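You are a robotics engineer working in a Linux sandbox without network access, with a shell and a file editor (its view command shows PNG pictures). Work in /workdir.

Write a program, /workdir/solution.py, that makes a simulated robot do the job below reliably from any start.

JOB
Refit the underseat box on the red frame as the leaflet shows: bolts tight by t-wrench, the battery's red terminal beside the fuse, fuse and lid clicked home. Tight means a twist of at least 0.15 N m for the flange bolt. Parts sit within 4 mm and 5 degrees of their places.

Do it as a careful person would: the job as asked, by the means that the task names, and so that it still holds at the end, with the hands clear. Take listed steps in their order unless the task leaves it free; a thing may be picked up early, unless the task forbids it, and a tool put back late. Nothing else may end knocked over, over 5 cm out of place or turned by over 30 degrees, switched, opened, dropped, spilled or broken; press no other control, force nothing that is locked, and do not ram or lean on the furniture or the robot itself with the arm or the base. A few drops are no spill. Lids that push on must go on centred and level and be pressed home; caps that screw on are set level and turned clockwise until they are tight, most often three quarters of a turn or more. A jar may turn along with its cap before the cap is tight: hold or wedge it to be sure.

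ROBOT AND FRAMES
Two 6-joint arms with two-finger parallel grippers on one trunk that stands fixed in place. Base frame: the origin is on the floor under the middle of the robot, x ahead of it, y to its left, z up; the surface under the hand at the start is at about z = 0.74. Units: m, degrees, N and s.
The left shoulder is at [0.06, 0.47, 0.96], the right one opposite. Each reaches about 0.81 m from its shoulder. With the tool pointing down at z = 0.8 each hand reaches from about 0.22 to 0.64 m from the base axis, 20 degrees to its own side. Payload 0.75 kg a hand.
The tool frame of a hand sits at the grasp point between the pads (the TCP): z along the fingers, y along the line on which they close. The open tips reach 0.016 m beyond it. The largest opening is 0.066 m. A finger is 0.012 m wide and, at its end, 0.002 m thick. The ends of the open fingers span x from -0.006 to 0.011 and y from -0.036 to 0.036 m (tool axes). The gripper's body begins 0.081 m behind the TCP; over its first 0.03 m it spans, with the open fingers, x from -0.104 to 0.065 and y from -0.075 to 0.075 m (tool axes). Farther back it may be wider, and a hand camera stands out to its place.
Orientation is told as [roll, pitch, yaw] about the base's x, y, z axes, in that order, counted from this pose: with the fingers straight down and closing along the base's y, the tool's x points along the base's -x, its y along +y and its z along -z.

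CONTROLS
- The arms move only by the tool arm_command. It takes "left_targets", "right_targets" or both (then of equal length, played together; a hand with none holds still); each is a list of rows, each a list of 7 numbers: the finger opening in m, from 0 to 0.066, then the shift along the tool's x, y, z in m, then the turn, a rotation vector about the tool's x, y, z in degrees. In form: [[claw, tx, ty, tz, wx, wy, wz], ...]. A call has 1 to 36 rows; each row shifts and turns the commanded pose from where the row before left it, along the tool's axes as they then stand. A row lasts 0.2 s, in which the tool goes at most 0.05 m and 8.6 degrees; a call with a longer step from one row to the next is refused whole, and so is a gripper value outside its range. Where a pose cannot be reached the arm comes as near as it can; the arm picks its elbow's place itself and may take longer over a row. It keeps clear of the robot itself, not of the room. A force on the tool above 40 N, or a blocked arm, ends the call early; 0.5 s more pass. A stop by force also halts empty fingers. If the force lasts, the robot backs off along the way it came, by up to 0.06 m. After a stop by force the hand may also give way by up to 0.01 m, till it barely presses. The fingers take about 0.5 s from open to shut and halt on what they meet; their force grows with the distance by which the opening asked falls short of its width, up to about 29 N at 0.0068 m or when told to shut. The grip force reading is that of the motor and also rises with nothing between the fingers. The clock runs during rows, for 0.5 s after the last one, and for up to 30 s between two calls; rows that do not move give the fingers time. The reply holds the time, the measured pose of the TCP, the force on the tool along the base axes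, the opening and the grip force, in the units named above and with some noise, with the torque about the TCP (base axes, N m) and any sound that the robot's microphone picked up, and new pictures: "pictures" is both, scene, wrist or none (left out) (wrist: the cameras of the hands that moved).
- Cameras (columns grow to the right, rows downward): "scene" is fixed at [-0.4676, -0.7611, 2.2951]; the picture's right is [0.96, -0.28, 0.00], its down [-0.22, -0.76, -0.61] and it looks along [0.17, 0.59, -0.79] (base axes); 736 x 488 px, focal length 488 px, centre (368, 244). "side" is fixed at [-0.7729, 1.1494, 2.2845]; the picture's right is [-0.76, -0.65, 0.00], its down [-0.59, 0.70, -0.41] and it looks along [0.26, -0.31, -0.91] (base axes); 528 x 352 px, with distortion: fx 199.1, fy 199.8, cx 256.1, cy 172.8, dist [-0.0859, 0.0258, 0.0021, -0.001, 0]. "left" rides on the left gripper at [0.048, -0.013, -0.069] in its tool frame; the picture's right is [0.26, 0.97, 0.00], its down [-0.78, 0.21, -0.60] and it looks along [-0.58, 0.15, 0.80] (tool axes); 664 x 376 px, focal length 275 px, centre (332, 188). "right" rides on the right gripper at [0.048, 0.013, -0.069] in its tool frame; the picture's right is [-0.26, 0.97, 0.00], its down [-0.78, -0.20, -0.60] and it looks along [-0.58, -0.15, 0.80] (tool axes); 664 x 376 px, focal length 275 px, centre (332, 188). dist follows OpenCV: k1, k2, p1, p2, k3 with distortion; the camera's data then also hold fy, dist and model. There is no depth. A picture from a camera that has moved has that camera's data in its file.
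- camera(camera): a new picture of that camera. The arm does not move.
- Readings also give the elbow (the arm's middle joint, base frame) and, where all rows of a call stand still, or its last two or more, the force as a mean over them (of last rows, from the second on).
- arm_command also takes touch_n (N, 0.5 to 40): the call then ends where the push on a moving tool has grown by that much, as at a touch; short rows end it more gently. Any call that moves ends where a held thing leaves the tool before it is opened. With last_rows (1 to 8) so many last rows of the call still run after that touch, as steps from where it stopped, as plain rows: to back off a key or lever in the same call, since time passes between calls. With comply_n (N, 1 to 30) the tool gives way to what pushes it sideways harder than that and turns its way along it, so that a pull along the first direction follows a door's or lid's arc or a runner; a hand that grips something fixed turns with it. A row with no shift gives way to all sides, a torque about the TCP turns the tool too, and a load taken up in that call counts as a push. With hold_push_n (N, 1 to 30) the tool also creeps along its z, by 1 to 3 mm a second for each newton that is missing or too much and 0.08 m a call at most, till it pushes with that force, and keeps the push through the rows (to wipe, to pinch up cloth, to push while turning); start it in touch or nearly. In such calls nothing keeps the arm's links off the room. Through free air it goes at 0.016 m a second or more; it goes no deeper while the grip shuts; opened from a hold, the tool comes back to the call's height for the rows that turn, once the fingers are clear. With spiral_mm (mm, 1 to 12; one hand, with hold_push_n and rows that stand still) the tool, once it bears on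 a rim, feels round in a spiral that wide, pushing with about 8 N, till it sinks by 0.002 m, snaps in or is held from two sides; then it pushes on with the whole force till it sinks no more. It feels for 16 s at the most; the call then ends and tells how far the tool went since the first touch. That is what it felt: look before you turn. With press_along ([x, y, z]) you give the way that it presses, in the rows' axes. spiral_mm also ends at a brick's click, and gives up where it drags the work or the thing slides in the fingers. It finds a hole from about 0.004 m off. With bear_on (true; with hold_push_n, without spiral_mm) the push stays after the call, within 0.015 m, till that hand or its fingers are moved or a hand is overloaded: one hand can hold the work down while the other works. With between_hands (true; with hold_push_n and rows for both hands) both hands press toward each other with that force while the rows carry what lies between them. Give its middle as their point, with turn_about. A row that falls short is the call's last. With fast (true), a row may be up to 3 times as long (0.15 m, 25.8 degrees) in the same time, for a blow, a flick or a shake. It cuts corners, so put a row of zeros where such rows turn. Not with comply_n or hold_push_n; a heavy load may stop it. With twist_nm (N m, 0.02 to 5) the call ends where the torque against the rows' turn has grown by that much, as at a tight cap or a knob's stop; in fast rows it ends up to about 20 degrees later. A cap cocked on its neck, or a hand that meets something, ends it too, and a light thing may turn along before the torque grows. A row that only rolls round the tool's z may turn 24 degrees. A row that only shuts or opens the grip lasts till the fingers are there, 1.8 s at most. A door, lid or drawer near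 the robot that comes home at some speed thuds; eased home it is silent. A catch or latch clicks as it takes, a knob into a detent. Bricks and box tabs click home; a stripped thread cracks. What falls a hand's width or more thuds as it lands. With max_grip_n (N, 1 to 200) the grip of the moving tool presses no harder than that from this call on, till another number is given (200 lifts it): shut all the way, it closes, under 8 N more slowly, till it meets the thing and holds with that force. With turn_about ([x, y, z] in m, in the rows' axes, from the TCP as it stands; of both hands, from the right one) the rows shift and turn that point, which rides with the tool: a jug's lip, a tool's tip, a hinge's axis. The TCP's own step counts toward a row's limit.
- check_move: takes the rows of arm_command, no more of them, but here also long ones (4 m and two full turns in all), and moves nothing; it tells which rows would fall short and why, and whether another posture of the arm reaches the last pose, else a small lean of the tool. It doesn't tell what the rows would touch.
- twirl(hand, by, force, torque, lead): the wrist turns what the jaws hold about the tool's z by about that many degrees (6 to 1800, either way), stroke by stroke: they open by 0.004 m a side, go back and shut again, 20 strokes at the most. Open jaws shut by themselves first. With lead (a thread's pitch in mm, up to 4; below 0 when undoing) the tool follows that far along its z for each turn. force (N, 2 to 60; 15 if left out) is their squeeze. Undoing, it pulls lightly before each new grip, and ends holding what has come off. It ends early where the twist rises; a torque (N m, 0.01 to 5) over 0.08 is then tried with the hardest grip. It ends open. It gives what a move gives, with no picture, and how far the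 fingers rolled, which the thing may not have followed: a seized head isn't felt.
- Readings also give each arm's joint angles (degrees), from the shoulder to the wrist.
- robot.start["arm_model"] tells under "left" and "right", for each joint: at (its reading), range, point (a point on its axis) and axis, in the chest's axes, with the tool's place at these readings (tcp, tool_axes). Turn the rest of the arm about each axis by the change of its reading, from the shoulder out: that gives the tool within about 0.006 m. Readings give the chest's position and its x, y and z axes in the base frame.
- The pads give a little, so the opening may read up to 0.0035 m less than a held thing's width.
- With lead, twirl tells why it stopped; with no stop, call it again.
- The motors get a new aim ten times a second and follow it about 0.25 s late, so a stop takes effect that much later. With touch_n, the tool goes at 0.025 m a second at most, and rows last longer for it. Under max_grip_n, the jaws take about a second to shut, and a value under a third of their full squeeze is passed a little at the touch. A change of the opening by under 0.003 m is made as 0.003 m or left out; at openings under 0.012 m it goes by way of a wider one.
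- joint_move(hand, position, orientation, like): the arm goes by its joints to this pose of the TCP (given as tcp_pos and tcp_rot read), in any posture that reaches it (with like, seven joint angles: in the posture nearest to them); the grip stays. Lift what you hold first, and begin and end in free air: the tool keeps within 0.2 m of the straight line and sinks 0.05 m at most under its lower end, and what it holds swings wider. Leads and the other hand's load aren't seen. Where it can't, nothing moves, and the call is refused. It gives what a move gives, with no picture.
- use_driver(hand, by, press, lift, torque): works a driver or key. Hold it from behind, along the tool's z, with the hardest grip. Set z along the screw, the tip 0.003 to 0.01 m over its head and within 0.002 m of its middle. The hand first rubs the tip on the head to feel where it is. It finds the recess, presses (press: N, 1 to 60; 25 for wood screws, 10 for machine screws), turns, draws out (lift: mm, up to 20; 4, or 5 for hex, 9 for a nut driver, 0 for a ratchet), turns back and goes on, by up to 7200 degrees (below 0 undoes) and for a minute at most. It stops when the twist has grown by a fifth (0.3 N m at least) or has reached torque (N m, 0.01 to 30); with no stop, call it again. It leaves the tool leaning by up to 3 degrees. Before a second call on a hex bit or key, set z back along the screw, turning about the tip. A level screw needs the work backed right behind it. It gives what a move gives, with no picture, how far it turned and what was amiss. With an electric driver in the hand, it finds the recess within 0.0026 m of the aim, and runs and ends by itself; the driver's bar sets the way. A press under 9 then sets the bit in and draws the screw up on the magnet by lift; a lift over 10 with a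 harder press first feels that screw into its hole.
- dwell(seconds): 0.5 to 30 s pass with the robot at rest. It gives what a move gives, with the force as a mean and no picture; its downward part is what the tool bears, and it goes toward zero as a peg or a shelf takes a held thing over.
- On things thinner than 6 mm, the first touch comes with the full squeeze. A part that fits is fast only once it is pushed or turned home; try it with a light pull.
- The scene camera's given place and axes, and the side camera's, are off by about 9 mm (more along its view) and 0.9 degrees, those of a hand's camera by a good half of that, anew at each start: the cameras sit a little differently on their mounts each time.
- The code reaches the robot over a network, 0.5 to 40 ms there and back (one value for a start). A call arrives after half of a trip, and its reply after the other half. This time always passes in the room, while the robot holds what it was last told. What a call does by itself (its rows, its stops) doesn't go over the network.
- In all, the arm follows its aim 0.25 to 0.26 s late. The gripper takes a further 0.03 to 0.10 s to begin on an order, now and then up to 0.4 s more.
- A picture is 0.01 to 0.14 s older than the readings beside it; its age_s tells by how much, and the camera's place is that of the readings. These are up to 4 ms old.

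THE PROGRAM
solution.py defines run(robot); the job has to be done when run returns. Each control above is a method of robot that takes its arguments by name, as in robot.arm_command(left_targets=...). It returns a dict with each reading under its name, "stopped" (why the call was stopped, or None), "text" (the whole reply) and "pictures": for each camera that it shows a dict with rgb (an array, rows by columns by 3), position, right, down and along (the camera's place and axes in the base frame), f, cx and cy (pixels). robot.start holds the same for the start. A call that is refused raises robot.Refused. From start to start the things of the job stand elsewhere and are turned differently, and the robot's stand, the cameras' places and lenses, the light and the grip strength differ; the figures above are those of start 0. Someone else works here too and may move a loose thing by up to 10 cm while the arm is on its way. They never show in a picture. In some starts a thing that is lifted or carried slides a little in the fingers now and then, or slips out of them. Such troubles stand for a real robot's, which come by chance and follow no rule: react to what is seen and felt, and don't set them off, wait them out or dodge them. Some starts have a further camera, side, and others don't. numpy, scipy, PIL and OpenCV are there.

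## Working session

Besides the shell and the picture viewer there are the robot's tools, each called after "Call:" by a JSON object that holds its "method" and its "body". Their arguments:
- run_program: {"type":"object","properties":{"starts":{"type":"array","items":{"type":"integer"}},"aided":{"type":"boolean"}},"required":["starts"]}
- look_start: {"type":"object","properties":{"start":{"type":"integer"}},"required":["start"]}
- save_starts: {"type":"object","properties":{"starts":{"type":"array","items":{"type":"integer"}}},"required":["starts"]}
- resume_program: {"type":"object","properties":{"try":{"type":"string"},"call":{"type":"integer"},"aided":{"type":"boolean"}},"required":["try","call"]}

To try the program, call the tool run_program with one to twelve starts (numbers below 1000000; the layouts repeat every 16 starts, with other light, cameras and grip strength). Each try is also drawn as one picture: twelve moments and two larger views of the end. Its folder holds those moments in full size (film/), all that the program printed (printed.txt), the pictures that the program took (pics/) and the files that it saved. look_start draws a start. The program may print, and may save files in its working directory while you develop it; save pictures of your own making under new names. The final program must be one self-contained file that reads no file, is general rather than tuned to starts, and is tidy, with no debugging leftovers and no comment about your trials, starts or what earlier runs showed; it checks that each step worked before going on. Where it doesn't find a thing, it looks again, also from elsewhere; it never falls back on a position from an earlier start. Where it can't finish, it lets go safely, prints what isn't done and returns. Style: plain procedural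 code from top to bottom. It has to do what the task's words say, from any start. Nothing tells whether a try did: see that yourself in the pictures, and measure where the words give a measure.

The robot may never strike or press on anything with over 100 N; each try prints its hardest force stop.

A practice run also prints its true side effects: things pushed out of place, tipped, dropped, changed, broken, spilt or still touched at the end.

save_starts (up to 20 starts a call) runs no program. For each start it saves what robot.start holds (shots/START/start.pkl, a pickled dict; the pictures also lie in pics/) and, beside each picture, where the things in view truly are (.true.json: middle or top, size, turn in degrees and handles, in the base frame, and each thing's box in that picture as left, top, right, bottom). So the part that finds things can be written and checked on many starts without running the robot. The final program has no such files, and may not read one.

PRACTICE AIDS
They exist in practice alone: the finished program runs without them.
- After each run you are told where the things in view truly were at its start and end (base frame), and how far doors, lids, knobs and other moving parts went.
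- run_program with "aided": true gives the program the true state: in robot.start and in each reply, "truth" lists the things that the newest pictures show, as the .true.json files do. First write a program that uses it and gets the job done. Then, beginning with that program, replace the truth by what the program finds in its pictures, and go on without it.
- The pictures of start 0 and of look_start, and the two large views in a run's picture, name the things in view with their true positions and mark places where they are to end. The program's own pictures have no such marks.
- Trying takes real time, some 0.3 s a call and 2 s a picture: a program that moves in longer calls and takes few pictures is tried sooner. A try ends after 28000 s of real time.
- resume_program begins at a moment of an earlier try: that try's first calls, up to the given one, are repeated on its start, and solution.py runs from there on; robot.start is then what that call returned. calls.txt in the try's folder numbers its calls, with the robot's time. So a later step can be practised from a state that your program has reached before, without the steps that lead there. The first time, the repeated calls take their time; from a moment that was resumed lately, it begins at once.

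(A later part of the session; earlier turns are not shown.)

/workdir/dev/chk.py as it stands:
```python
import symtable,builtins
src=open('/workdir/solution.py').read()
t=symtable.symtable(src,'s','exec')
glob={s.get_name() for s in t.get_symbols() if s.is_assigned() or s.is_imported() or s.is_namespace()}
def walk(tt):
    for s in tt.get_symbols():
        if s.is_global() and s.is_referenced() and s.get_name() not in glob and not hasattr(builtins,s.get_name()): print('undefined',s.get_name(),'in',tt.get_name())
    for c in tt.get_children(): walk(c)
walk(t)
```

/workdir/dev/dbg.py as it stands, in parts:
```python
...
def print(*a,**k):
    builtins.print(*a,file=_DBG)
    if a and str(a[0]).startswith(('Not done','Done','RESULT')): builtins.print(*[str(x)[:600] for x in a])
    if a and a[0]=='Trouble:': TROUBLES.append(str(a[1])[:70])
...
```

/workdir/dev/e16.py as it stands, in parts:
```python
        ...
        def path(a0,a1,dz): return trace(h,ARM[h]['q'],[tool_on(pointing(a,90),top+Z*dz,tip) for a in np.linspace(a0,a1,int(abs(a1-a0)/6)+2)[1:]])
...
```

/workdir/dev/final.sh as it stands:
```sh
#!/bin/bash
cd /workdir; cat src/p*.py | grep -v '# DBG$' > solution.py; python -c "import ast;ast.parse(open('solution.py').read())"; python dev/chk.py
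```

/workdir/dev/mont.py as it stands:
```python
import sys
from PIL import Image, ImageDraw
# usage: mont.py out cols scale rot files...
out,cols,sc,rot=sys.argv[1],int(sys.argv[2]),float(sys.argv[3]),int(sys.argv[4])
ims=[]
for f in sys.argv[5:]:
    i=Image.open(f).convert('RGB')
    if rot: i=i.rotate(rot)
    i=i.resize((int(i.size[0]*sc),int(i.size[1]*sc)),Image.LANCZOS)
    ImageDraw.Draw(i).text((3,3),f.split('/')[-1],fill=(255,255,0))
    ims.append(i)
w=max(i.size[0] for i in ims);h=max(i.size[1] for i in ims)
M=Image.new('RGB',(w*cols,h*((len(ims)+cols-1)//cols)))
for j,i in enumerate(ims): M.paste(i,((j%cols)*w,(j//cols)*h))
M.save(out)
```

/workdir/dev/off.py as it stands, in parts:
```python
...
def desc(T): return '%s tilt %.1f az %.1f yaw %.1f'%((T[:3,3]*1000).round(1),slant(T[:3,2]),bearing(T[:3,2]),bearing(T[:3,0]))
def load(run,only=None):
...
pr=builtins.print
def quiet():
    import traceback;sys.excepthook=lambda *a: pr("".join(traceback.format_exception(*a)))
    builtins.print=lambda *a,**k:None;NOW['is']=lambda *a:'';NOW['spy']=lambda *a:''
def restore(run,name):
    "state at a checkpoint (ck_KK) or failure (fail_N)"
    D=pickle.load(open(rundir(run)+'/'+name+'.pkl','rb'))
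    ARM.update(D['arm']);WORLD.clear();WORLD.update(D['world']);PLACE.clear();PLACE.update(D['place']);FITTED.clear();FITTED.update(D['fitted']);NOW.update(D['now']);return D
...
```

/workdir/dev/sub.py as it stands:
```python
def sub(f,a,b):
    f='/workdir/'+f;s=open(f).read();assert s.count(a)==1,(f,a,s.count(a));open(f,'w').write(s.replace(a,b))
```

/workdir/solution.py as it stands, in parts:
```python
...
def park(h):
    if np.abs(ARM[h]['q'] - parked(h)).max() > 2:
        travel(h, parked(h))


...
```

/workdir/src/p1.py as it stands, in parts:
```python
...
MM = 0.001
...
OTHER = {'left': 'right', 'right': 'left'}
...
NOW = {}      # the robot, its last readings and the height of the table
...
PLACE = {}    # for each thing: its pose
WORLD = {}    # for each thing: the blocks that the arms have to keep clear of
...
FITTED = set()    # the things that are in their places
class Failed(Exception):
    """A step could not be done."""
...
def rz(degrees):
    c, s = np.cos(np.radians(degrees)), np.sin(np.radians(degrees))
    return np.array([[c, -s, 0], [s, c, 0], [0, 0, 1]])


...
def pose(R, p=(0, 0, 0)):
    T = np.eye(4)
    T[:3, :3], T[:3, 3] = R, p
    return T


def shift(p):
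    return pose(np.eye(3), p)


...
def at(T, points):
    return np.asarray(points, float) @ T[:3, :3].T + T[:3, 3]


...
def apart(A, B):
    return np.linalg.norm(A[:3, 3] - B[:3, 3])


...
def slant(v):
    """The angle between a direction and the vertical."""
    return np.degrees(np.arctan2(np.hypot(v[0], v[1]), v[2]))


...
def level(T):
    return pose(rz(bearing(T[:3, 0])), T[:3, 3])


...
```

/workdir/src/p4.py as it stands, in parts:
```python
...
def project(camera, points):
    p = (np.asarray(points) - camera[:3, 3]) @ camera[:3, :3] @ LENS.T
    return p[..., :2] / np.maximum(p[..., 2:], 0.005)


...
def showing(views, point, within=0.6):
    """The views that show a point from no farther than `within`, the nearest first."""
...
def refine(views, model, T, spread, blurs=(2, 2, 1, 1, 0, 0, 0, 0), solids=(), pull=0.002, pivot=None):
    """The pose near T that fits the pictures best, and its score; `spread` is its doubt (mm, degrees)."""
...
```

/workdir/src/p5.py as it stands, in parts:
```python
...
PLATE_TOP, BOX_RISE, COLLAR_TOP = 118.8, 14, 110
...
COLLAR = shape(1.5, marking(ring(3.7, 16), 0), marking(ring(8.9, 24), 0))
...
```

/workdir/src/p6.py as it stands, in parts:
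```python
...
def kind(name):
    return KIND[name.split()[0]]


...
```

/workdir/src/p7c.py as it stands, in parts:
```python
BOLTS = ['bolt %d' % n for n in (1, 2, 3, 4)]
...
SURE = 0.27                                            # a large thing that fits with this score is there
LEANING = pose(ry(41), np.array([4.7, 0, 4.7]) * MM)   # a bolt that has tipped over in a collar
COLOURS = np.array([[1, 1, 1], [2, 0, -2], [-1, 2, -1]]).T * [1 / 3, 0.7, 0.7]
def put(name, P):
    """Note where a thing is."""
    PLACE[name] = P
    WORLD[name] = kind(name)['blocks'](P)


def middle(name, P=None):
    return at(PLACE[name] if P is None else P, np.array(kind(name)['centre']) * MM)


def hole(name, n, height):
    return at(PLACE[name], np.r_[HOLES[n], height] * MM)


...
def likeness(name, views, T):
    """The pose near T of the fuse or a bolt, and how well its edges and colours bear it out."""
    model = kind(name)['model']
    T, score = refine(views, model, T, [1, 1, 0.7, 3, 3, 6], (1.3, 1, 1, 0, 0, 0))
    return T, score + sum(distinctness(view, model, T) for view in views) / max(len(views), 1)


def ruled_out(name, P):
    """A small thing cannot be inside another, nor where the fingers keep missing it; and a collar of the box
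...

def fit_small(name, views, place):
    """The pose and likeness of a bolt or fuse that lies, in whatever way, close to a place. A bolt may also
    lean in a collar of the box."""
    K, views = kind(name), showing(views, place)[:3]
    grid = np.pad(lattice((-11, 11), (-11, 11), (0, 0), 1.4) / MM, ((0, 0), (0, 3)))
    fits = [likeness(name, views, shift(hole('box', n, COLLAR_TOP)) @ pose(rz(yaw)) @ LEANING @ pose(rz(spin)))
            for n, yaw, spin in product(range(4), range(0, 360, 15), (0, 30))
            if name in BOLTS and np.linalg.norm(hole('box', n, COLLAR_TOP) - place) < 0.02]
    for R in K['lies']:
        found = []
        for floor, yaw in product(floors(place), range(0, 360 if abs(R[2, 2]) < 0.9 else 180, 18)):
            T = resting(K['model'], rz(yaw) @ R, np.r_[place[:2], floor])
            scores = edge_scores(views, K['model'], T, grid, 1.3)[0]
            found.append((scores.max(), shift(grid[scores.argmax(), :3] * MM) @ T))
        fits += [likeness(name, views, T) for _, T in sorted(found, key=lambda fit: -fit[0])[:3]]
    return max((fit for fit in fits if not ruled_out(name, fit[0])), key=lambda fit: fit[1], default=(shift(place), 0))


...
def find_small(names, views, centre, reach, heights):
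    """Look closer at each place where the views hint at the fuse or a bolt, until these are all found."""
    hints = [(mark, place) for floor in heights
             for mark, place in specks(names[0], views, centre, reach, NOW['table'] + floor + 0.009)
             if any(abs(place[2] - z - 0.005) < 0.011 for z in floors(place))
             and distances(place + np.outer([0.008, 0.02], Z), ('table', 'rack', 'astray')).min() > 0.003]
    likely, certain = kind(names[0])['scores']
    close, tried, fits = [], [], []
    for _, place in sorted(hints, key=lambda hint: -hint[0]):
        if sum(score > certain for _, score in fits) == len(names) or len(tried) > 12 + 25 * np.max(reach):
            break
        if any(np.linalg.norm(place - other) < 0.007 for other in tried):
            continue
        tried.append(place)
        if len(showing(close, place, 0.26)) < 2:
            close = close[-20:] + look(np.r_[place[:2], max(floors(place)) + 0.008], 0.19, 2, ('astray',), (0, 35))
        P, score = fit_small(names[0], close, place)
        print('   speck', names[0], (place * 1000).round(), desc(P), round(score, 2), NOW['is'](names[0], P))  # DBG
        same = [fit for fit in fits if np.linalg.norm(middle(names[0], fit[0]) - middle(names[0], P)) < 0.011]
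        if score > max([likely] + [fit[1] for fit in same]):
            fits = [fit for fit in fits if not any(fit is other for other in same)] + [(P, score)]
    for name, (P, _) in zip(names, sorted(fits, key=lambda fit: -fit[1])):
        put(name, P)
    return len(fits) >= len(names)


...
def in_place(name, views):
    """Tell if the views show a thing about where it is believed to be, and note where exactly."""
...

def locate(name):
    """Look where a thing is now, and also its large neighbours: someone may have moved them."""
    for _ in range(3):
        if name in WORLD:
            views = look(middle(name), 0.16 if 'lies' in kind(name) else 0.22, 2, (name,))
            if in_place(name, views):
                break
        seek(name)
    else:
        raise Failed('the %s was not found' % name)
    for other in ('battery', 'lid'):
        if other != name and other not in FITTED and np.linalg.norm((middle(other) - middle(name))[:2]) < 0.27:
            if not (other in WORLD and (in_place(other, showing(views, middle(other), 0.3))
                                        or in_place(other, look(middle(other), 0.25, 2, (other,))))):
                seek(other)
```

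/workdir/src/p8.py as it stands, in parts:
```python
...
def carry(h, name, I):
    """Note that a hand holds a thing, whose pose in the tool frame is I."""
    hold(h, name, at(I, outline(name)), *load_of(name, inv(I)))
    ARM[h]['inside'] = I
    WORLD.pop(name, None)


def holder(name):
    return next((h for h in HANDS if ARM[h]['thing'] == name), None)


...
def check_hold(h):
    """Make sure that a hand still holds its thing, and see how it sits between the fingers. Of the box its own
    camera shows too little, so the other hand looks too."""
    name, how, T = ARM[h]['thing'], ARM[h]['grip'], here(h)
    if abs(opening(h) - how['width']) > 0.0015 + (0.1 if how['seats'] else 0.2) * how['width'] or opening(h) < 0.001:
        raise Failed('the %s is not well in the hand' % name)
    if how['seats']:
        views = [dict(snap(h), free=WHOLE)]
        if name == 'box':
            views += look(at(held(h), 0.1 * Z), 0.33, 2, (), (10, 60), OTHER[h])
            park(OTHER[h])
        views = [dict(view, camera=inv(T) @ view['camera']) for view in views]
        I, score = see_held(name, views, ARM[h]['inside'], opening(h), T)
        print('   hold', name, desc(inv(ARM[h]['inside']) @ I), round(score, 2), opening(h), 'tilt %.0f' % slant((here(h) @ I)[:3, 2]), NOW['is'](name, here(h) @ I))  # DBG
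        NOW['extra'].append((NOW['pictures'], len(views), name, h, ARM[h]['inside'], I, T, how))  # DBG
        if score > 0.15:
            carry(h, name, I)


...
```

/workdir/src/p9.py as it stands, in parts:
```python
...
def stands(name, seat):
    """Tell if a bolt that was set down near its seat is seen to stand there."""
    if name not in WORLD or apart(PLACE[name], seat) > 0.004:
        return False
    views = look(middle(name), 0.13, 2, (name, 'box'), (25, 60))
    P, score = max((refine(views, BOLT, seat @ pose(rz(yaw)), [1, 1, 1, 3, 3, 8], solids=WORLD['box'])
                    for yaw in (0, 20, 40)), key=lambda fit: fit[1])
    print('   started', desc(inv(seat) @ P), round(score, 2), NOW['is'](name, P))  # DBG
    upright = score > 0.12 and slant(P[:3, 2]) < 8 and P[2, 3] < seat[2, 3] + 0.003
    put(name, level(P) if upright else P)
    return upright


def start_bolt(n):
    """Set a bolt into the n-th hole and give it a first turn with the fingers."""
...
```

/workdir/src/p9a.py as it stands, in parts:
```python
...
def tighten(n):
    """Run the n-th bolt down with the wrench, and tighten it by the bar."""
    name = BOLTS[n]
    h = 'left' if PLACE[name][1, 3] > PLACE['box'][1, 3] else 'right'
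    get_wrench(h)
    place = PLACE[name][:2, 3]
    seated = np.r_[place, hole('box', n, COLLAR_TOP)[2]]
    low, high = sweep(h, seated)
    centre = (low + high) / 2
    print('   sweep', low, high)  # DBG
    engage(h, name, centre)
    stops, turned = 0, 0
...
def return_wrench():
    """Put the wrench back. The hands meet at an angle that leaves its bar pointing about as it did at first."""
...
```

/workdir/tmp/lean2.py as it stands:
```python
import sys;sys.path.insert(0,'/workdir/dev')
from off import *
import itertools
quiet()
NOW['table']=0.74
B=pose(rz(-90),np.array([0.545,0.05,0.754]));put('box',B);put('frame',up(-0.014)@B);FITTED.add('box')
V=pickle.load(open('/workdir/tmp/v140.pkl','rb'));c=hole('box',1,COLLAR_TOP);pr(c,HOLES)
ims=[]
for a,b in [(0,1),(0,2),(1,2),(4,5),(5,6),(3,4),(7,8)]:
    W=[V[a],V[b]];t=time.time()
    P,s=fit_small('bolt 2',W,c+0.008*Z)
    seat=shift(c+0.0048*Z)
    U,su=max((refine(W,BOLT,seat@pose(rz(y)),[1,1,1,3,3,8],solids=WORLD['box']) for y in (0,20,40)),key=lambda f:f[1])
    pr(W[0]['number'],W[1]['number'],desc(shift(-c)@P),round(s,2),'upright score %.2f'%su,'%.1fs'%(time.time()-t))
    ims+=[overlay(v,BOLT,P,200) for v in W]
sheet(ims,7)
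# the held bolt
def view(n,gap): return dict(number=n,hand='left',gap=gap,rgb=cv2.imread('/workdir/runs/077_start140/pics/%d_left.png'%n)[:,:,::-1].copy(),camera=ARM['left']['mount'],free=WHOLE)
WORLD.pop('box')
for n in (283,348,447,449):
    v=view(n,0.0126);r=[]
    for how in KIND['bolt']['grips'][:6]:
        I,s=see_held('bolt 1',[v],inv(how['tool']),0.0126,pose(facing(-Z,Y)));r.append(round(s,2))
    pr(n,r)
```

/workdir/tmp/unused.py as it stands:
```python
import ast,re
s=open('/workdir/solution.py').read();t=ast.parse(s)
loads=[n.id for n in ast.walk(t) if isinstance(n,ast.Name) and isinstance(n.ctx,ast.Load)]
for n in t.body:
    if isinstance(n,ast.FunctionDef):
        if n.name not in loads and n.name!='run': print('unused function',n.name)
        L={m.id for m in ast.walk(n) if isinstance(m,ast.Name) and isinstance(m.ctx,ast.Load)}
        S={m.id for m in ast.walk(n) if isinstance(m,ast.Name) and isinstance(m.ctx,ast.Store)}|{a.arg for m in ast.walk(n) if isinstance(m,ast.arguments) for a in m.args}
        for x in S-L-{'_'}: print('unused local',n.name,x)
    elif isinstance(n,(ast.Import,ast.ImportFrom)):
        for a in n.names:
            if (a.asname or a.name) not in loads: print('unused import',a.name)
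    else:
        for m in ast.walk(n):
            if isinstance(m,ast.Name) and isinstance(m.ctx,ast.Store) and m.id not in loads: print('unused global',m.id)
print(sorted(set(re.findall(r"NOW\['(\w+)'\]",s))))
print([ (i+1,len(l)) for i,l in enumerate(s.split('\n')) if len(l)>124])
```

```bash
cd /workdir; export OMP_NUM_THREADS=1; cat > tmp/ed.py <<'E'
exec(open('/workdir/dev/sub.py').read())
sub('src/p7c.py','np.array([4.7, 0, 4.7]) * MM)   # a bolt','np.array([3.5, 0, 4.0]) * MM)   # a bolt')
sub('src/p7c.py','''def locate(name):
    """Look where a thing is now, and also its large neighbours: someone may have moved them."""
    for _ in range(3):
        if name in WORLD:
            views = look(middle(name), 0.16 if 'lies' in kind(name) else 0.22, 2, (name,))
            if in_place(name, views):
                break
        seek(name)
    else:
        raise Failed('the %s was not found' % name)
    for other in ('battery', 'lid'):
        if other != name and other not in FITTED and np.linalg.norm((middle(other) - middle(name))[:2]) < 0.27:
            if not (other in WORLD and (in_place(other, showing(views, middle(other), 0.3))
                                        or in_place(other, look(middle(other), 0.25, 2, (other,))))):
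                seek(other)''','''def look_at(name):
    return look(middle(name), 0.16 if 'lies' in kind(name) else 0.22, 2, (name,))


def locate(name):
    """Look where a thing is now, and also its large neighbours: someone may have moved them. The battery
    topples if it is put down on anything, so with it all that is still loose is looked at."""
    for _ in range(3):
        if name in WORLD:
            views = look_at(name)
            if in_place(name, views):
                break
        seek(name)
    else:
        raise Failed('the %s was not found' % name)
    near = [other for other in ('battery', 'lid') if np.linalg.norm((middle(other) - middle(name))[:2]) < 0.27]
    for other in ('lid', 'fuse') if name == 'battery' else near:
        if other != name and other not in FITTED:
            if not (other in WORLD and (in_place(other, showing(views, middle(other), 0.3))
                                        or in_place(other, look_at(other)))):
                seek(other)''')
sub('src/p8.py','''        if score > 0.15:
            carry(h, name, I)''','''        if name in BOLTS and score < 0.22:
            raise Failed('the %s is askew in the hand' % name)
        if score > 0.15:
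            carry(h, name, I)''')
sub('src/p9.py','''    """Tell if a bolt that was set down near its seat is seen to stand there."""
    if name not in WORLD or apart(PLACE[name], seat) > 0.004:
        return False
    views = look(''','''    """Tell if a bolt that was set down or lost near its seat is seen to stand there."""
    if apart(PLACE[name], seat) > (0.004 if name in WORLD else 0.04):
        return False
    put(name, seat)
    views = look(''')
sub('src/p9.py','''    upright = score > 0.12 and slant(P[:3, 2]) < 8 and P[2, 3] < seat[2, 3] + 0.003
    put(name, level(P) if upright else P)
    return upright
''','''    upright = score > 0.245 and slant(P[:3, 2]) < 8 and P[2, 3] < seat[2, 3] + 0.003
    if upright:
        put(name, level(P))
    return upright


def empty(n):
    """Tell if a free hand sees the n-th collar with no bolt in it."""
    collar = hole('box', n, COLLAR_TOP)
    views = look(collar, 0.15, 3, ('box', 'frame', BOLTS[n]), (0, 40), OTHER.get(holder('wrench')))
    return refine(views, COLLAR, shift(collar), [1.5, 1.5, 0.5, 0, 0, 0])[1] > 0.39
''')
sub('src/p9a.py','''    """Run the n-th bolt down with the wrench, and tighten it by the bar."""
    name = BOLTS[n]
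''','''    """Run the n-th bolt down with the wrench, and tighten it by the bar. If a mishap has taken it out of its
    hole, start it anew."""
    name = BOLTS[n]
    if NOW['chance'] and empty(n):
        FITTED.discard(name)
    if name not in FITTED:
        if holder('wrench'):
            return_wrench()
        start_bolt(n)
''')
E
python tmp/ed.py; grep -n "^OTHER\|OTHER =" src/p1.py; grep -n "not in PLACE\|in PLACE" src/*.py; cat > tmp/mock.py <<'E'
import sys;sys.path.insert(0,'/workdir/dev')
from off import *
quiet()
import os
for run in ('076_start128','076_start130','076_start136','076_start141'):
    d='/workdir/runs/'+run
    c=lambda k:pickle.load(open(d+'/ck_%02d.pkl'%k,'rb'))['calls']
    c3,c7,c12,c13,c14=c(3),c(7),c(12),c(13),c(14)
    V,L=load(run,lambda v:c3<=v['call']<=c7 or c12<=v['call']<=c14)
    def make(lo,hi):
        def look(target,distance,count=1,skip=(),tilts=(0,45),h=None):
            W=[v for v in V if 'rgb' in v and lo<=v['call']<=hi and v['gap']>0.06 and np.linalg.norm(project(v['camera'],target)-[332,130])<30 and np.linalg.norm(v['camera'][:3,3]-target)<0.36]
            pr('   look',target.round(3),distance,h,len(W));return W[pick]if pick else W[:count]
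        return look
    seek=lambda name:pr('   SEEK',name)
    restore(run,'ck_12');pick=None;look=make(c12,c14)
    t=time.time();locate('battery');pr(run,'located %.1fs'%(time.time()-t),desc(PLACE['fuse']))
    restore(run,'ck_07');look=make(c3,c7)
    for n in (0,3):
        pick=slice(0,3);e0=empty(n);pick=slice(-2,None);e1=empty(n)
        seat=shift(hole('box',n,COLLAR_TOP)+0.0048*Z);s1=stands(BOLTS[n],seat)
        WORLD.pop(BOLTS[n]);s2=stands(BOLTS[n],seat)
        pick=slice(0,2);s0=stands(BOLTS[n],seat)
        pr(run,n,'empty before/after',e0,e1,'stands before/after/after',s0,s1,s2)
E
python tmp/mock.py 2>&1 | grep -v "look.* 0.1[35] "
```

```text
16:OTHER = {'left': 'right', 'right': 'left'}
src/p7c.py:200:    if name in PLACE:
Traceback (most recent call last):
  File "/workdir/tmp/mock.py", line 17, in <module>
    t=time.time();locate('battery');pr(run,'located %.1fs'%(time.time()-t),desc(PLACE['fuse']))
                  ~~~~~~^^^^^^^^^^^
  File "/workdir/src/p7c.py", line 243, in locate
    views = look_at(name)
  File "/workdir/src/p7c.py", line 235, in look_at
    return look(middle(name), 0.16 if 'lies' in kind(name) else 0.22, 2, (name,))
  File "/workdir/src/p4.py", line 83, in look
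    park(OTHER[h])
    ~~~~^^^^^^^^^^
  File "/workdir/src/p3.py", line 185, in park
    travel(h, parked(h))
    ~~~~~~^^^^^^^^^^^^^^
  File "/workdir/src/p3.py", line 178, in travel
    if way is not None and follow(h, way, gap):
                           ~~~~~~^^^^^^^^^^^^^
  File "/workdir/src/p2.py", line 116, in follow
    return send(h, aims + [aims[-1], aim(h, q)], gap, **options)
  File "/workdir/src/p2.py", line 80, in send
    reply = call('arm_command', **{h + '_targets': rows[i:i + 36]}, **options)
  File "/workdir/src/p2.py", line 6, in call
    reply = getattr(NOW['robot'], control)(**arguments)
            ~~~~~~~^^^^^^^^^^^^^^^^^^^^^^^
AttributeError: 'Dummy' object has no attribute 'arm_command'
```

```bash
cd /workdir; export OMP_NUM_THREADS=1; sed -i 's/^import os$/import os,off/; s/;look=make/;off.look=make/g; s/    seek=lambda/    off.seek=lambda/' tmp/mock.py; python tmp/mock.py 2>&1 | grep -v "look.* 0.1[35] "
```

```text
   look [0.544 0.351 0.782] 0.22 None 2
   look [0.591 0.507 0.744] 0.22 None 2
   look [0.307 0.223 0.748] 0.16 None 3
076_start128 located 1.7s [290.5 218.3 746.6] tilt 86.7 az 14.0 yaw -5.8
076_start128 0 empty before/after True False stands before/after/after False True True
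076_start128 3 empty before/after True False stands before/after/after False True True
   look [0.649 0.165 0.782] 0.22 None 2
   look [0.352 0.133 0.747] 0.16 None 3
076_start130 located 1.6s [368.1 132.  746.9] tilt 88.6 az 173.0 yaw 125.1
076_start130 0 empty before/after True False stands before/after/after False True True
076_start130 3 empty before/after True False stands before/after/after False True True
   look [0.521 0.267 0.783] 0.22 None 2
   look [0.541 0.45  0.743] 0.22 None 8
076_start136 located 1.5s [414.6 286.6 746.7] tilt 85.6 az -73.7 yaw -70.9
076_start136 0 empty before/after True False stands before/after/after False True True
076_start136 3 empty before/after True False stands before/after/after False True True
   look [0.606 0.33  0.782] 0.22 None 3
   look [0.592 0.519 0.743] 0.22 None 2
   look [0.282 0.146 0.748] 0.16 None 3
076_start141 located 1.6s [275.  172.3 746.1] tilt 88.2 az -76.9 yaw -60.9
076_start141 0 empty before/after True False stands before/after/after False True True
076_start141 3 empty before/after True False stands before/after/after False True True
```

```bash
cd /workdir; export OMP_NUM_THREADS=1; cat > tmp/st2.py <<'E'
import sys;sys.path.insert(0,'/workdir/dev')
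from off import *
quiet()
import os
for d in sorted(glob.glob('/workdir/runs/076_*'))[int(sys.argv[1])::2]:
    run=os.path.basename(d)
    last=pickle.load(open(d+'/ck_07.pkl','rb'))['calls'];first=pickle.load(open(d+'/ck_03.pkl','rb'))['calls']
    V,L=load(run,lambda v:first<=v['call']<=last)
    restore(run,'ck_07')
    for n in range(4):
        c=PLACE[BOLTS[n]][:3,3].copy()
        G=[v for v in V if 'rgb' in v and np.linalg.norm(project(v['camera'],c)-[332,130])<30 and np.linalg.norm(v['camera'][:3,3]-c)<0.3 and v['gap']>0.06]
        there=lambda v:any(t['name']=='flange bolt' and np.linalg.norm(np.array(t['centre'])-c)<0.006 for t in v['truth'])
        views=[v for v in G if not there(v)][-2:]
        P,s=fit_small(BOLTS[n],views,c+0.003*Z)
        pr(run,n,'%.2f'%s,desc(shift(-c)@P))
E
(python tmp/st2.py 0 & python tmp/st2.py 1; wait) | sort -k3,3nr | head -14
```

```text
076_start130 0 0.48 [ 0.6  2.  -3.3] tilt 43.5 az -5.2 yaw 30.8
076_start131 0 0.46 [ 0.3 -2.2 -2.1] tilt 36.8 az -36.2 yaw 0.6
076_start128 2 0.44 [ 1.7 -0.7 -2.1] tilt 36.9 az 50.9 yaw 88.5
076_start129 3 0.44 [-1.5 -1.1 -3.4] tilt 38.0 az -90.0 yaw -92.6
076_start133 3 0.44 [ 0.2  2.1 -3.6] tilt 36.9 az -173.1 yaw -178.4
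076_start136 2 0.44 [ 1.1 -0.9 -3.3] tilt 40.5 az 37.0 yaw 74.1
076_start141 0 0.44 [2.5 3.  0.8] tilt 40.3 az 48.5 yaw 41.8
076_start131 2 0.43 [ 4.6 -1.3  0.9] tilt 53.9 az -34.9 yaw -34.9
076_start133 2 0.43 [-1.5 -0.1 -2.4] tilt 41.3 az -70.6 yaw -30.8
076_start136 0 0.43 [ 2.5  0.3 -2.4] tilt 36.6 az 72.6 yaw 72.2
076_start128 0 0.42 [3.6 3.9 3.1] tilt 52.2 az 109.7 yaw 106.5
076_start130 1 0.42 [-0.2  0.2 -4.2] tilt 43.6 az 130.9 yaw 169.2
076_start136 1 0.42 [-2.2  0.7 -2.1] tilt 44.3 az 139.3 yaw 177.6
076_start139 3 0.42 [-1.5  0.1 -2.8] tilt 40.2 az -178.5 yaw -142.7
```

```bash
cd /workdir; export OMP_NUM_THREADS=1; cat > tmp/ed.py <<'E'
exec(open('/workdir/dev/sub.py').read())
sub('src/p7c.py','''def fit_small(name, views, place):
    """The pose and likeness of a bolt or fuse that lies, in whatever way, close to a place. A bolt may also
    lean in a collar of the box."""
''','''def bare(views, collar):
    """Tell if the views show a collar of the box with nothing in it."""
    return refine(views, COLLAR, shift(collar), [1.5, 1.5, 0.5, 0, 0, 0])[1] > 0.39


def fit_small(name, views, place):
    """The pose and likeness of a bolt or fuse that lies, in whatever way, close to a place. A bolt may also
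    lean in a collar of the box, unless that is seen to be bare."""
''')
sub('src/p7c.py','''    fits = [likeness(name, views, shift(hole('box', n, COLLAR_TOP)) @ pose(rz(yaw)) @ LEANING @ pose(rz(spin)))
            for n, yaw, spin in product(range(4), range(0, 360, 15), (0, 30))
            if name in BOLTS and np.linalg.norm(hole('box', n, COLLAR_TOP) - place) < 0.02]
''','''    fits = []
''')
sub('src/p7c.py','''    return max((fit for fit in fits if not ruled_out(name, fit[0])), key''','''    collar = min((hole('box', n, COLLAR_TOP) for n in range(4)), key=lambda point: np.linalg.norm(point - place))
    if name in BOLTS and np.linalg.norm(collar - place) < 0.025:
        if bare(views, collar):
            fits = [fit for fit in fits if np.linalg.norm((middle(name, fit[0]) - collar)[:2]) > 0.01]
        else:
            fits += [likeness(name, views, pose(rz(yaw), collar) @ LEANING @ pose(rz(spin)))
                     for yaw, spin in product(range(0, 360, 15), (0, 30))]
    return max((fit for fit in fits if not ruled_out(name, fit[0])), key''')
sub('src/p9.py','''def empty(n):
    """Tell if a free hand sees the n-th collar with no bolt in it."""
    collar = hole('box', n, COLLAR_TOP)
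    views = look(collar, 0.15, 3, ('box', 'frame', BOLTS[n]), (0, 40), OTHER.get(holder('wrench')))
    return refine(views, COLLAR, shift(collar), [1.5, 1.5, 0.5, 0, 0, 0])[1] > 0.39
''','''def empty(n):
    """Tell if a free hand sees the n-th collar with no bolt in it."""
    collar = hole('box', n, COLLAR_TOP)
    return bare(look(collar, 0.15, 3, ('box', 'frame', BOLTS[n]), (0, 40), OTHER.get(holder('wrench'))), collar)
''')
E
python tmp/ed.py; sed -i "/^# the held bolt/,\$d" tmp/lean2.py; sed -i "s/'upright score %.2f'%su/'collar %.2f'%refine(W,COLLAR,shift(c),[1.5,1.5,0.5,0,0,0])[1]/" tmp/lean2.py; python tmp/lean2.py; (python tmp/st2.py 0 & python tmp/st2.py 1; wait) | sort -k3,3nr | head -6; python tmp/mock.py 2>&1 | grep "empty"
```

```text
[0.595  0.2317 0.864 ] [[-181.7  -50. ]
 [-181.7   50. ]
 [ 181.7  -85. ]
 [ 181.7   85. ]]
363 365 [ 2.1 -2.7  3.6] tilt 34.3 az -37.4 yaw 2.4 0.42 collar 0.25 2.0s
363 367 [ 2.4 -2.2  3.5] tilt 41.7 az -46.5 yaw -0.4 0.41 collar 0.29 1.9s
365 367 [ 2.7 -1.9  3.9] tilt 41.4 az -49.4 yaw -63.1 0.41 collar 0.30 1.9s
422 424 [ 2.7 -2.3  3.9] tilt 41.3 az -48.1 yaw 0.5 0.56 collar 0.28 2.0s
424 428 [ 3.6 -1.9  3.5] tilt 41.5 az -55.3 yaw -63.7 0.49 collar 0.28 1.9s
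412 422 [ 2.7 -2.2  3.9] tilt 41.9 az -50.4 yaw -64.1 0.62 collar 0.24 1.1s
463 465 [12.3  3.1  5.7] tilt 64.1 az 111.0 yaw 136.4 0.66 collar 0.44 0.8s
076_start136 1 0.38 [-5.3  4.   3.6] tilt 52.4 az 113.9 yaw 109.7
076_start130 3 0.36 [-4.  -6.6  3.1] tilt 52.0 az -136.8 yaw -134.8
076_start130 2 0.24 [ 9.9 -9.9  0.9] tilt 61.7 az -101.4 yaw -72.7
076_start128 3 0.21 [ 5.6 -6.3  1.6] tilt 98.3 az -50.4 yaw 139.6
076_start133 0 0.20 [-5.3 -4.1  2.4] tilt 97.8 az -158.5 yaw 23.6
076_start129 1 0.18 [-7.3  1.7  1.4] tilt 96.9 az 160.2 yaw -31.9
076_start128 0 empty before/after True False stands before/after/after False True True
076_start128 3 empty before/after True False stands before/after/after False True True
076_start130 0 empty before/after True False stands before/after/after False True True
076_start130 3 empty before/after True False stands before/after/after False True True
076_start136 0 empty before/after True False stands before/after/after False True True
076_start136 3 empty before/after True False stands before/after/after False True True
076_start141 0 empty before/after True False stands before/after/after False True True
076_start141 3 empty before/after True False stands before/after/after False True True
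```

```bash
cd /workdir; sed -i 's/\[:2\]) > 0.01\]/[:2]) > 0.011]/' src/p7c.py; grep -n "0.011\]" src/p7c.py; for r in 132 135 137; do echo $r; grep joint_move runs/077_start$r/calls.txt | tr '\n' ';'; echo; done; python - <<'E'
import glob,re
for r in (137,):
    L=[l.split() for l in open(f'/workdir/runs/077_start{r}/calls.txt')]
    F=sorted((f for f in glob.glob(f'/workdir/runs/077_start{r}/pics/*t.png')),key=lambda f:int(f.split('/')[-1].split('_')[0]))
    cams=[l for l in L if l[3]=='camera'];F=F[-len(cams):]
    for l in L[2:]:
        if l[3]=='joint_move':
            k=sum(int(c[0])<int(l[0]) for c in cams);print(l,[f.split('/')[-1] for f in F[k-8:k+4]]);open('/workdir/tmp/fl.txt','w').write(' '.join(F[k-12:k+4]))
            print([(x[0],x[1],x[3][:3]) for x in L[int(l[0])-14:int(l[0])+3]])
E
python dev/mont.py tmp/a.png 4 0.7 0 $(cat tmp/fl.txt)
```

```text
103:            fits = [fit for fit in fits if np.linalg.norm((middle(name, fit[0]) - collar)[:2]) > 0.011]
152:        same = [fit for fit in fits if np.linalg.norm(middle(names[0], fit[0]) - middle(names[0], P)) < 0.011]
132
1 0.8 s joint_move;2 1.5 s joint_move;639 1491.5 s joint_move;786 1811.5 s joint_move;978 2227.2 s joint_move;1006 2278.2 s joint_move;1125 2544.2 s joint_move;1141 2564.1 s joint_move;
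135
1 0.8 s joint_move;2 1.5 s joint_move;660 1465.4 s joint_move;812 1783.8 s joint_move;1011 2206.3 s joint_move;1153 2530.5 s joint_move;1168 2550.0 s joint_move;1225 2676.0 s joint_move;
137
1 0.8 s joint_move;2 1.5 s joint_move;777 1720.9 s joint_move;920 2031.2 s joint_move;1134 2479.7 s joint_move;1280 2802.2 s joint_move;1295 2820.8 s joint_move;1323 2875.5 s joint_move;
['777', '1720.9', 's', 'joint_move'] ['791_right.png', '792_left.png', '804_right.png', '805_right.png', '806_left.png', '816_right.png', '817_left.png', '830_left.png', '842_left.png', '844_left.png', '851_right.png', '853_right.png']
[('764', '1697.5', 'arm'), ('765', '1699.4', 'arm'), ('766', '1700.5', 'arm'), ('767', '1704.9', 'arm'), ('768', '1706.0', 'arm'), ('769', '1707.2', 'arm'), ('770', '1707.2', 'cam'), ('771', '1710.9', 'arm'), ('772', '1712.1', 'arm'), ('773', '1714.0', 'arm'), ('774', '1715.1', 'arm'), ('775', '1716.8', 'arm'), ('776', '1720.1', 'arm'), ('777', '1720.9', 'joi'), ('778', '1722.0', 'arm'), ('779', '1723.9', 'arm'), ('780', '1725.0', 'arm')]
['920', '2031.2', 's', 'joint_move'] ['946_left.png', '952_left.png', '957_left.png', '962_left.png', '967_left.png', '972_left.png', '974_left.png', '976_left.png', '988_left.png', '990_left.png', '1000_right.png', '1003_right.png']
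[('907', '2013.9', 'arm'), ('908', '2015.2', 'arm'), ('909', '2015.2', 'cam'), ('910', '2016.3', 'arm'), ('911', '2016.3', 'cam'), ('912', '2019.1', 'arm'), ('913', '2019.1', 'cam'), ('914', '2022.2', 'arm'), ('915', '2023.4', 'arm'), ('916', '2025.3', 'arm'), ('917', '2026.4', 'arm'), ('918', '2027.8', 'arm'), ('919', '2030.5', 'arm'), ('920', '2031.2', 'joi'), ('921', '2032.3', 'arm'), ('922', '2034.3', 'arm'), ('923', '2035.5', 'arm')]
['1134', '2479.7', 's', 'joint_move'] ['1160_left.png', '1161_right.png', '1168_left.png', '1169_left.png', '1170_right.png', '1180_left.png', '1181_right.png', '1194_right.png', '1206_right.png', '1208_right.png', '1218_left.png', '1220_left.png']
[('1121', '2452.9', 'arm'), ('1122', '2454.6', 'arm'), ('1123', '2455.7', 'arm'), ('1124', '2463.6', 'arm'), ('1125', '2464.7', 'arm'), ('1126', '2466.0', 'arm'), ('1127', '2466.0', 'cam'), ('1128', '2469.8', 'arm'), ('1129', '2470.9', 'arm'), ('1130', '2472.8', 'arm'), ('1131', '2473.9', 'arm'), ('1132', '2475.3', 'arm'), ('1133', '2479.0', 'arm'), ('1134', '2479.7', 'joi'), ('1135', '2480.9', 'arm'), ('1136', '2482.8', 'arm'), ('1137', '2483.9', 'arm')]
['1280', '2802.2', 's', 'joint_move'] ['1312_right.png', '1317_right.png', '1322_right.png', '1327_right.png', '1332_right.png', '1337_right.png', '1339_right.png', '1341_right.png', '1354_right.png', '1356_right.png', '1370_right.png', '1372_right.png']
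[('1267', '2785.5', 'arm'), ('1268', '2785.5', 'cam'), ('1269', '2786.7', 'arm'), ('1270', '2786.7', 'cam'), ('1271', '2789.4', 'arm'), ('1272', '2789.5', 'cam'), ('1273', '2792.2', 'arm'), ('1274', '2793.3', 'arm'), ('1275', '2795.2', 'arm'), ('1276', '2796.3', 'arm'), ('1277', '2797.5', 'arm'), ('1278', '2798.8', 'arm'), ('1279', '2801.4', 'arm'), ('1280', '2802.2', 'joi'), ('1281', '2803.3', 'arm'), ('1282', '2805.2', 'arm'), ('1283', '2806.3', 'arm')]
['1295', '2820.8', 's', 'joint_move'] ['1322_right.png', '1327_right.png', '1332_right.png', '1337_right.png', '1339_right.png', '1341_right.png', '1354_right.png', '1356_right.png', '1370_right.png', '1372_right.png', '1380_left.png', '1382_left.png']
[('1282', '2805.2', 'arm'), ('1283', '2806.3', 'arm'), ('1284', '2807.3', 'arm'), ('1285', '2807.3', 'cam'), ('1286', '2809.0', 'arm'), ('1287', '2809.0', 'cam'), ('1288', '2811.2', 'arm'), ('1289', '2812.3', 'arm'), ('1290', '2814.2', 'arm'), ('1291', '2815.4', 'arm'), ('1292', '2816.5', 'arm'), ('1293', '2818.0', 'arm'), ('1294', '2820.0', 'arm'), ('1295', '2820.8', 'joi'), ('1296', '2821.9', 'arm'), ('1297', '2823.8', 'arm'), ('1298', '2824.9', 'arm')]
['1323', '2875.5', 's', 'joint_move'] ['1354_right.png', '1356_right.png', '1370_right.png', '1372_right.png', '1380_left.png', '1382_left.png', '1383_right.png', '1387_left.png', '1398_right.png', '1401_right.png', '1402_left.png', '1406_right.png']
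[('1310', '2845.3', 'cam'), ('1311', '2850.3', 'arm'), ('1312', '2850.3', 'cam'), ('1313', '2850.4', 'cam'), ('1314', '2856.6', 'arm'), ('1315', '2864.5', 'arm'), ('1316', '2865.5', 'arm'), ('1317', '2865.5', 'cam'), ('1318', '2868.1', 'arm'), ('1319', '2869.2', 'arm'), ('1320', '2870.4', 'arm'), ('1321', '2872.5', 'arm'), ('1322', '2874.7', 'arm'), ('1323', '2875.5', 'joi'), ('1324', '2876.8', 'arm'), ('1325', '2883.6', 'arm'), ('1326', '2888.9', 'arm')]
```

View /workdir/tmp/a.png

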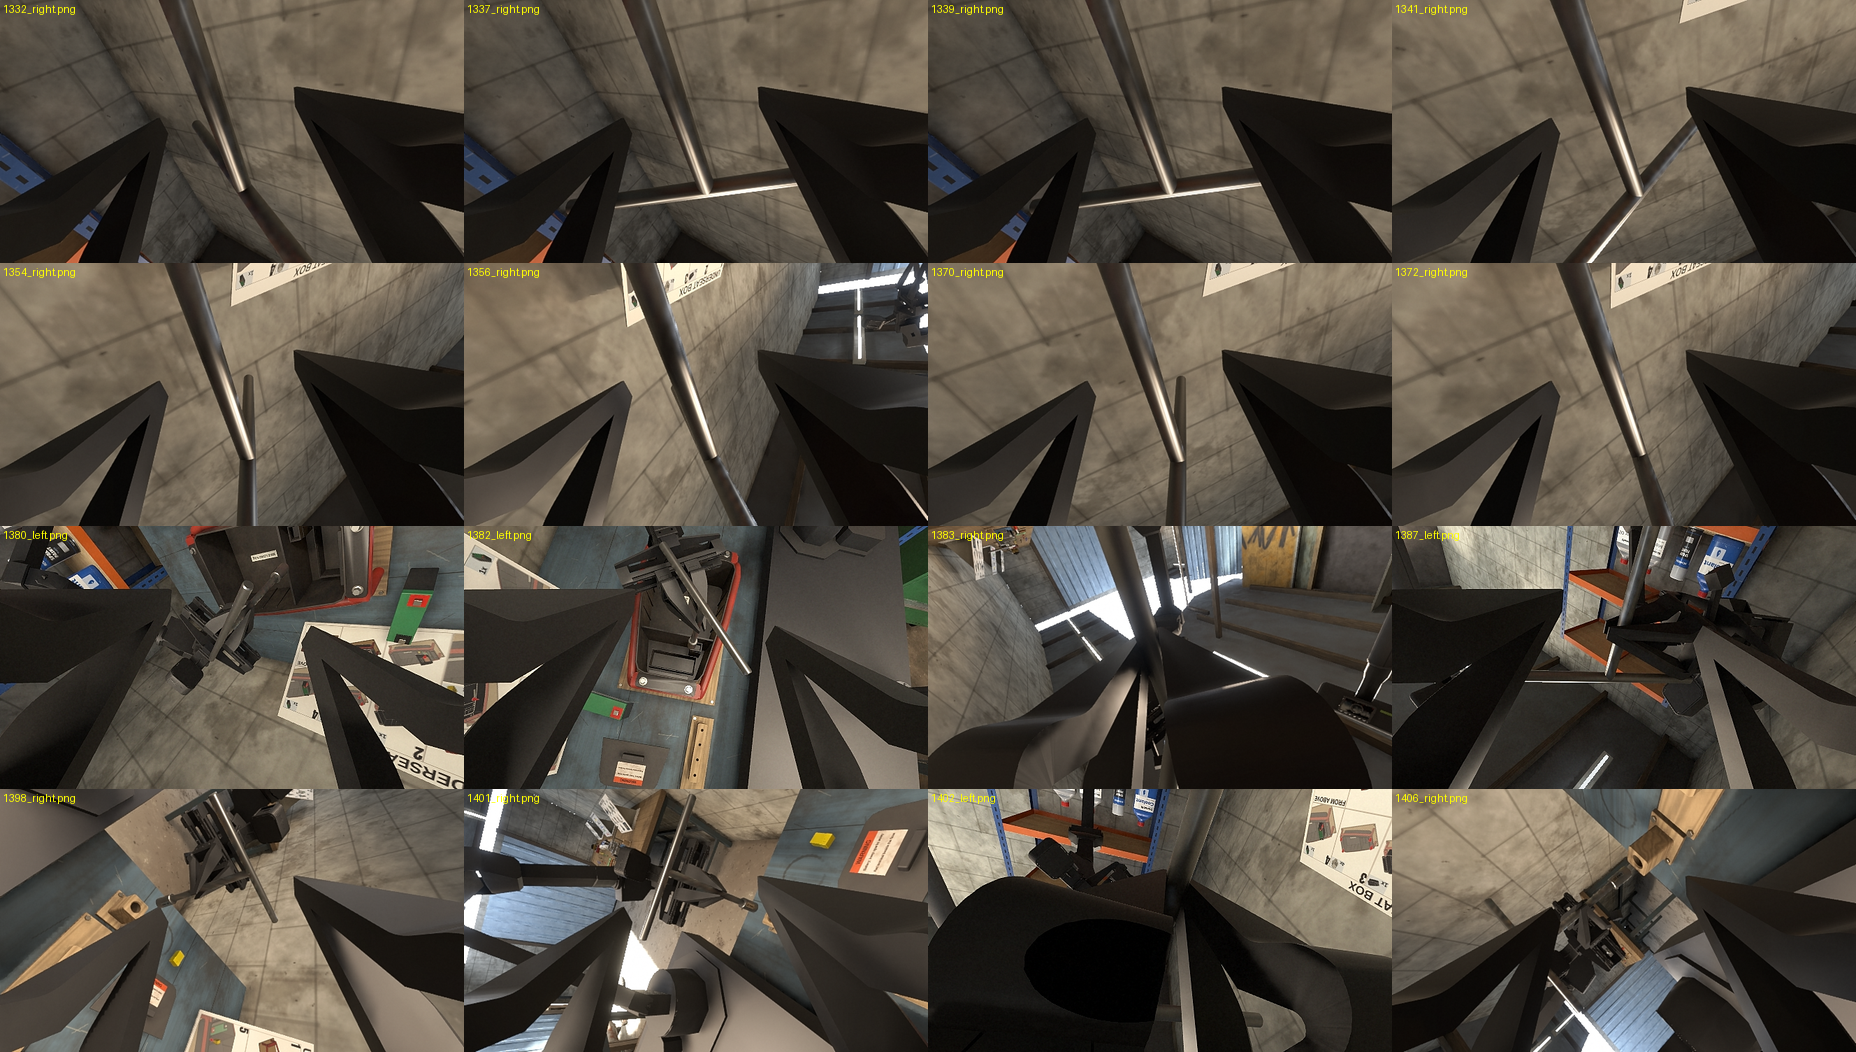

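```bash
cd /workdir; dev/final.sh; python tmp/unused.py; grep -c "DBG" solution.py; awk 'length>125' solution.py | wc -l; wc -l solution.py; cp -r src tmp/bak/src_2202; cp solution.py tmp/bak/final_2202.py; diff tmp/bak/final_2047.py solution.py
```

```text
['bar', 'chance', 'clicks', 'limit', 'missed', 'pictures', 'read', 'robot', 'spots', 'table', 'tried', 'watch']
[]
0
0
2554 solution.py
1389a1390
> LEANING = pose(ry(41), np.array([3.5, 0, 4.0]) * MM)   # a bolt that has tipped over in a collar
1402a1404,1407
> def hole(name, n, height):
>     return at(PLACE[name], np.r_[HOLES[n], height] * MM)
> 
> 
1460a1466,1470
> def bare(views, collar):
>     """Tell if the views show a collar of the box with nothing in it."""
>     return refine(views, COLLAR, shift(collar), [1.5, 1.5, 0.5, 0, 0, 0])[1] > 0.39
> 
> 
1462c1472,1473
<     """The pose and likeness of a bolt or fuse that lies, in whatever way, close to a place."""
---
>     """The pose and likeness of a bolt or fuse that lies, in whatever way, close to a place. A bolt may also
>     lean in a collar of the box, unless that is seen to be bare."""
1472a1484,1490
>     collar = min((hole('box', n, COLLAR_TOP) for n in range(4)), key=lambda point: np.linalg.norm(point - place))
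>     if name in BOLTS and np.linalg.norm(collar - place) < 0.025:
>         if bare(views, collar):
>             fits = [fit for fit in fits if np.linalg.norm((middle(name, fit[0]) - collar)[:2]) > 0.011]
>         else:
>             fits += [likeness(name, views, pose(rz(yaw), collar) @ LEANING @ pose(rz(spin)))
>                      for yaw, spin in product(range(0, 360, 15), (0, 30))]
1606a1625,1628
> def look_at(name):
>     return look(middle(name), 0.16 if 'lies' in kind(name) else 0.22, 2, (name,))
> 
> 
1608c1630,1631
<     """Look where a thing is now, and also its large neighbours: someone may have moved them."""
---
>     """Look where a thing is now, and also its large neighbours: someone may have moved them. The battery
>     topples if it is put down on anything, so with it all that is still loose is looked at."""
1611c1634
<             views = look(middle(name), 0.16 if 'lies' in kind(name) else 0.22, 2, (name,))
---
>             views = look_at(name)
1617,1618c1640,1642
<     for other in ('battery', 'lid'):
<         if other != name and other not in FITTED and np.linalg.norm((middle(other) - middle(name))[:2]) < 0.27:
---
>     near = [other for other in ('battery', 'lid') if np.linalg.norm((middle(other) - middle(name))[:2]) < 0.27]
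>     for other in ('lid', 'fuse') if name == 'battery' else near:
>         if other != name and other not in FITTED:
1620c1644
<                                         or in_place(other, look(middle(other), 0.25, 2, (other,))))):
---
>                                         or in_place(other, look_at(other)))):
1701a1726,1727
>         if name in BOLTS and score < 0.22:
>             raise Failed('the %s is askew in the hand' % name)
1827,1830d1852
< def hole(name, n, height):
<     return at(PLACE[name], np.r_[HOLES[n], height] * MM)
< 
< 
1935,1936c1957,1958
<     """Tell if a bolt that was set down near its seat is seen to stand there."""
<     if name not in WORLD or apart(PLACE[name], seat) > 0.004:
---
>     """Tell if a bolt that was set down or lost near its seat is seen to stand there."""
>     if apart(PLACE[name], seat) > (0.004 if name in WORLD else 0.04):
1937a1960
>     put(name, seat)
1941,1942c1964,1966
<     upright = score > 0.12 and slant(P[:3, 2]) < 8 and P[2, 3] < seat[2, 3] + 0.003
<     put(name, level(P) if upright else P)
---
>     upright = score > 0.245 and slant(P[:3, 2]) < 8 and P[2, 3] < seat[2, 3] + 0.003
>     if upright:
>         put(name, level(P))
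1945a1970,1975
> def empty(n):
>     """Tell if a free hand sees the n-th collar with no bolt in it."""
>     collar = hole('box', n, COLLAR_TOP)
>     return bare(look(collar, 0.15, 3, ('box', 'frame', BOLTS[n]), (0, 40), OTHER.get(holder('wrench'))), collar)
> 
> 
2406c2436,2437
<     """Run the n-th bolt down with the wrench, and tighten it by the bar."""
---
>     """Run the n-th bolt down with the wrench, and tighten it by the bar. If a mishap has taken it out of its
>     hole, start it anew."""
2407a2439,2444
>     if NOW['chance'] and empty(n):
>         FITTED.discard(name)
>     if name not in FITTED:
>         if holder('wrench'):
>             return_wrench()
>         start_bolt(n)
```

```bash
cd /workdir; export OMP_NUM_THREADS=1; cat > tmp/ed.py <<'E'
exec(open('/workdir/dev/sub.py').read())
sub('src/p9.py','''    return bare(look(collar, 0.15, 3, ('box', 'frame', BOLTS[n]), (0, 40), OTHER.get(holder('wrench'))), collar)
''','''    h = OTHER.get(holder('wrench'), 'left' if collar[1] > 0 else 'right')
    views = look(collar, 0.15, 3, ('box', 'frame', BOLTS[n]), (0, 40), h)
    park(h)
    return bare(views, collar)
''')
sub('src/p9a.py',"if NOW['chance'] and empty(n):","if NOW['chance'] in (1, 3) and empty(n):")
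E
python tmp/ed.py; sed -i 's/^quiet()$/quiet();import off;off.park=lambda h:None/' tmp/mock.py; python tmp/mock.py 2>&1 | grep "empty\|Error" | head -4; dev/final.sh; python tmp/unused.py; rm -r tmp/bak/src_2202; cp -r src tmp/bak/src_2202; cp solution.py tmp/bak/final_2202.py
```

```text
076_start128 0 empty before/after True False stands before/after/after False True True
076_start128 3 empty before/after True False stands before/after/after False True True
076_start130 0 empty before/after True False stands before/after/after False True True
076_start130 3 empty before/after True False stands before/after/after False True True
['bar', 'chance', 'clicks', 'limit', 'missed', 'pictures', 'read', 'robot', 'spots', 'table', 'tried', 'watch']
[]
```

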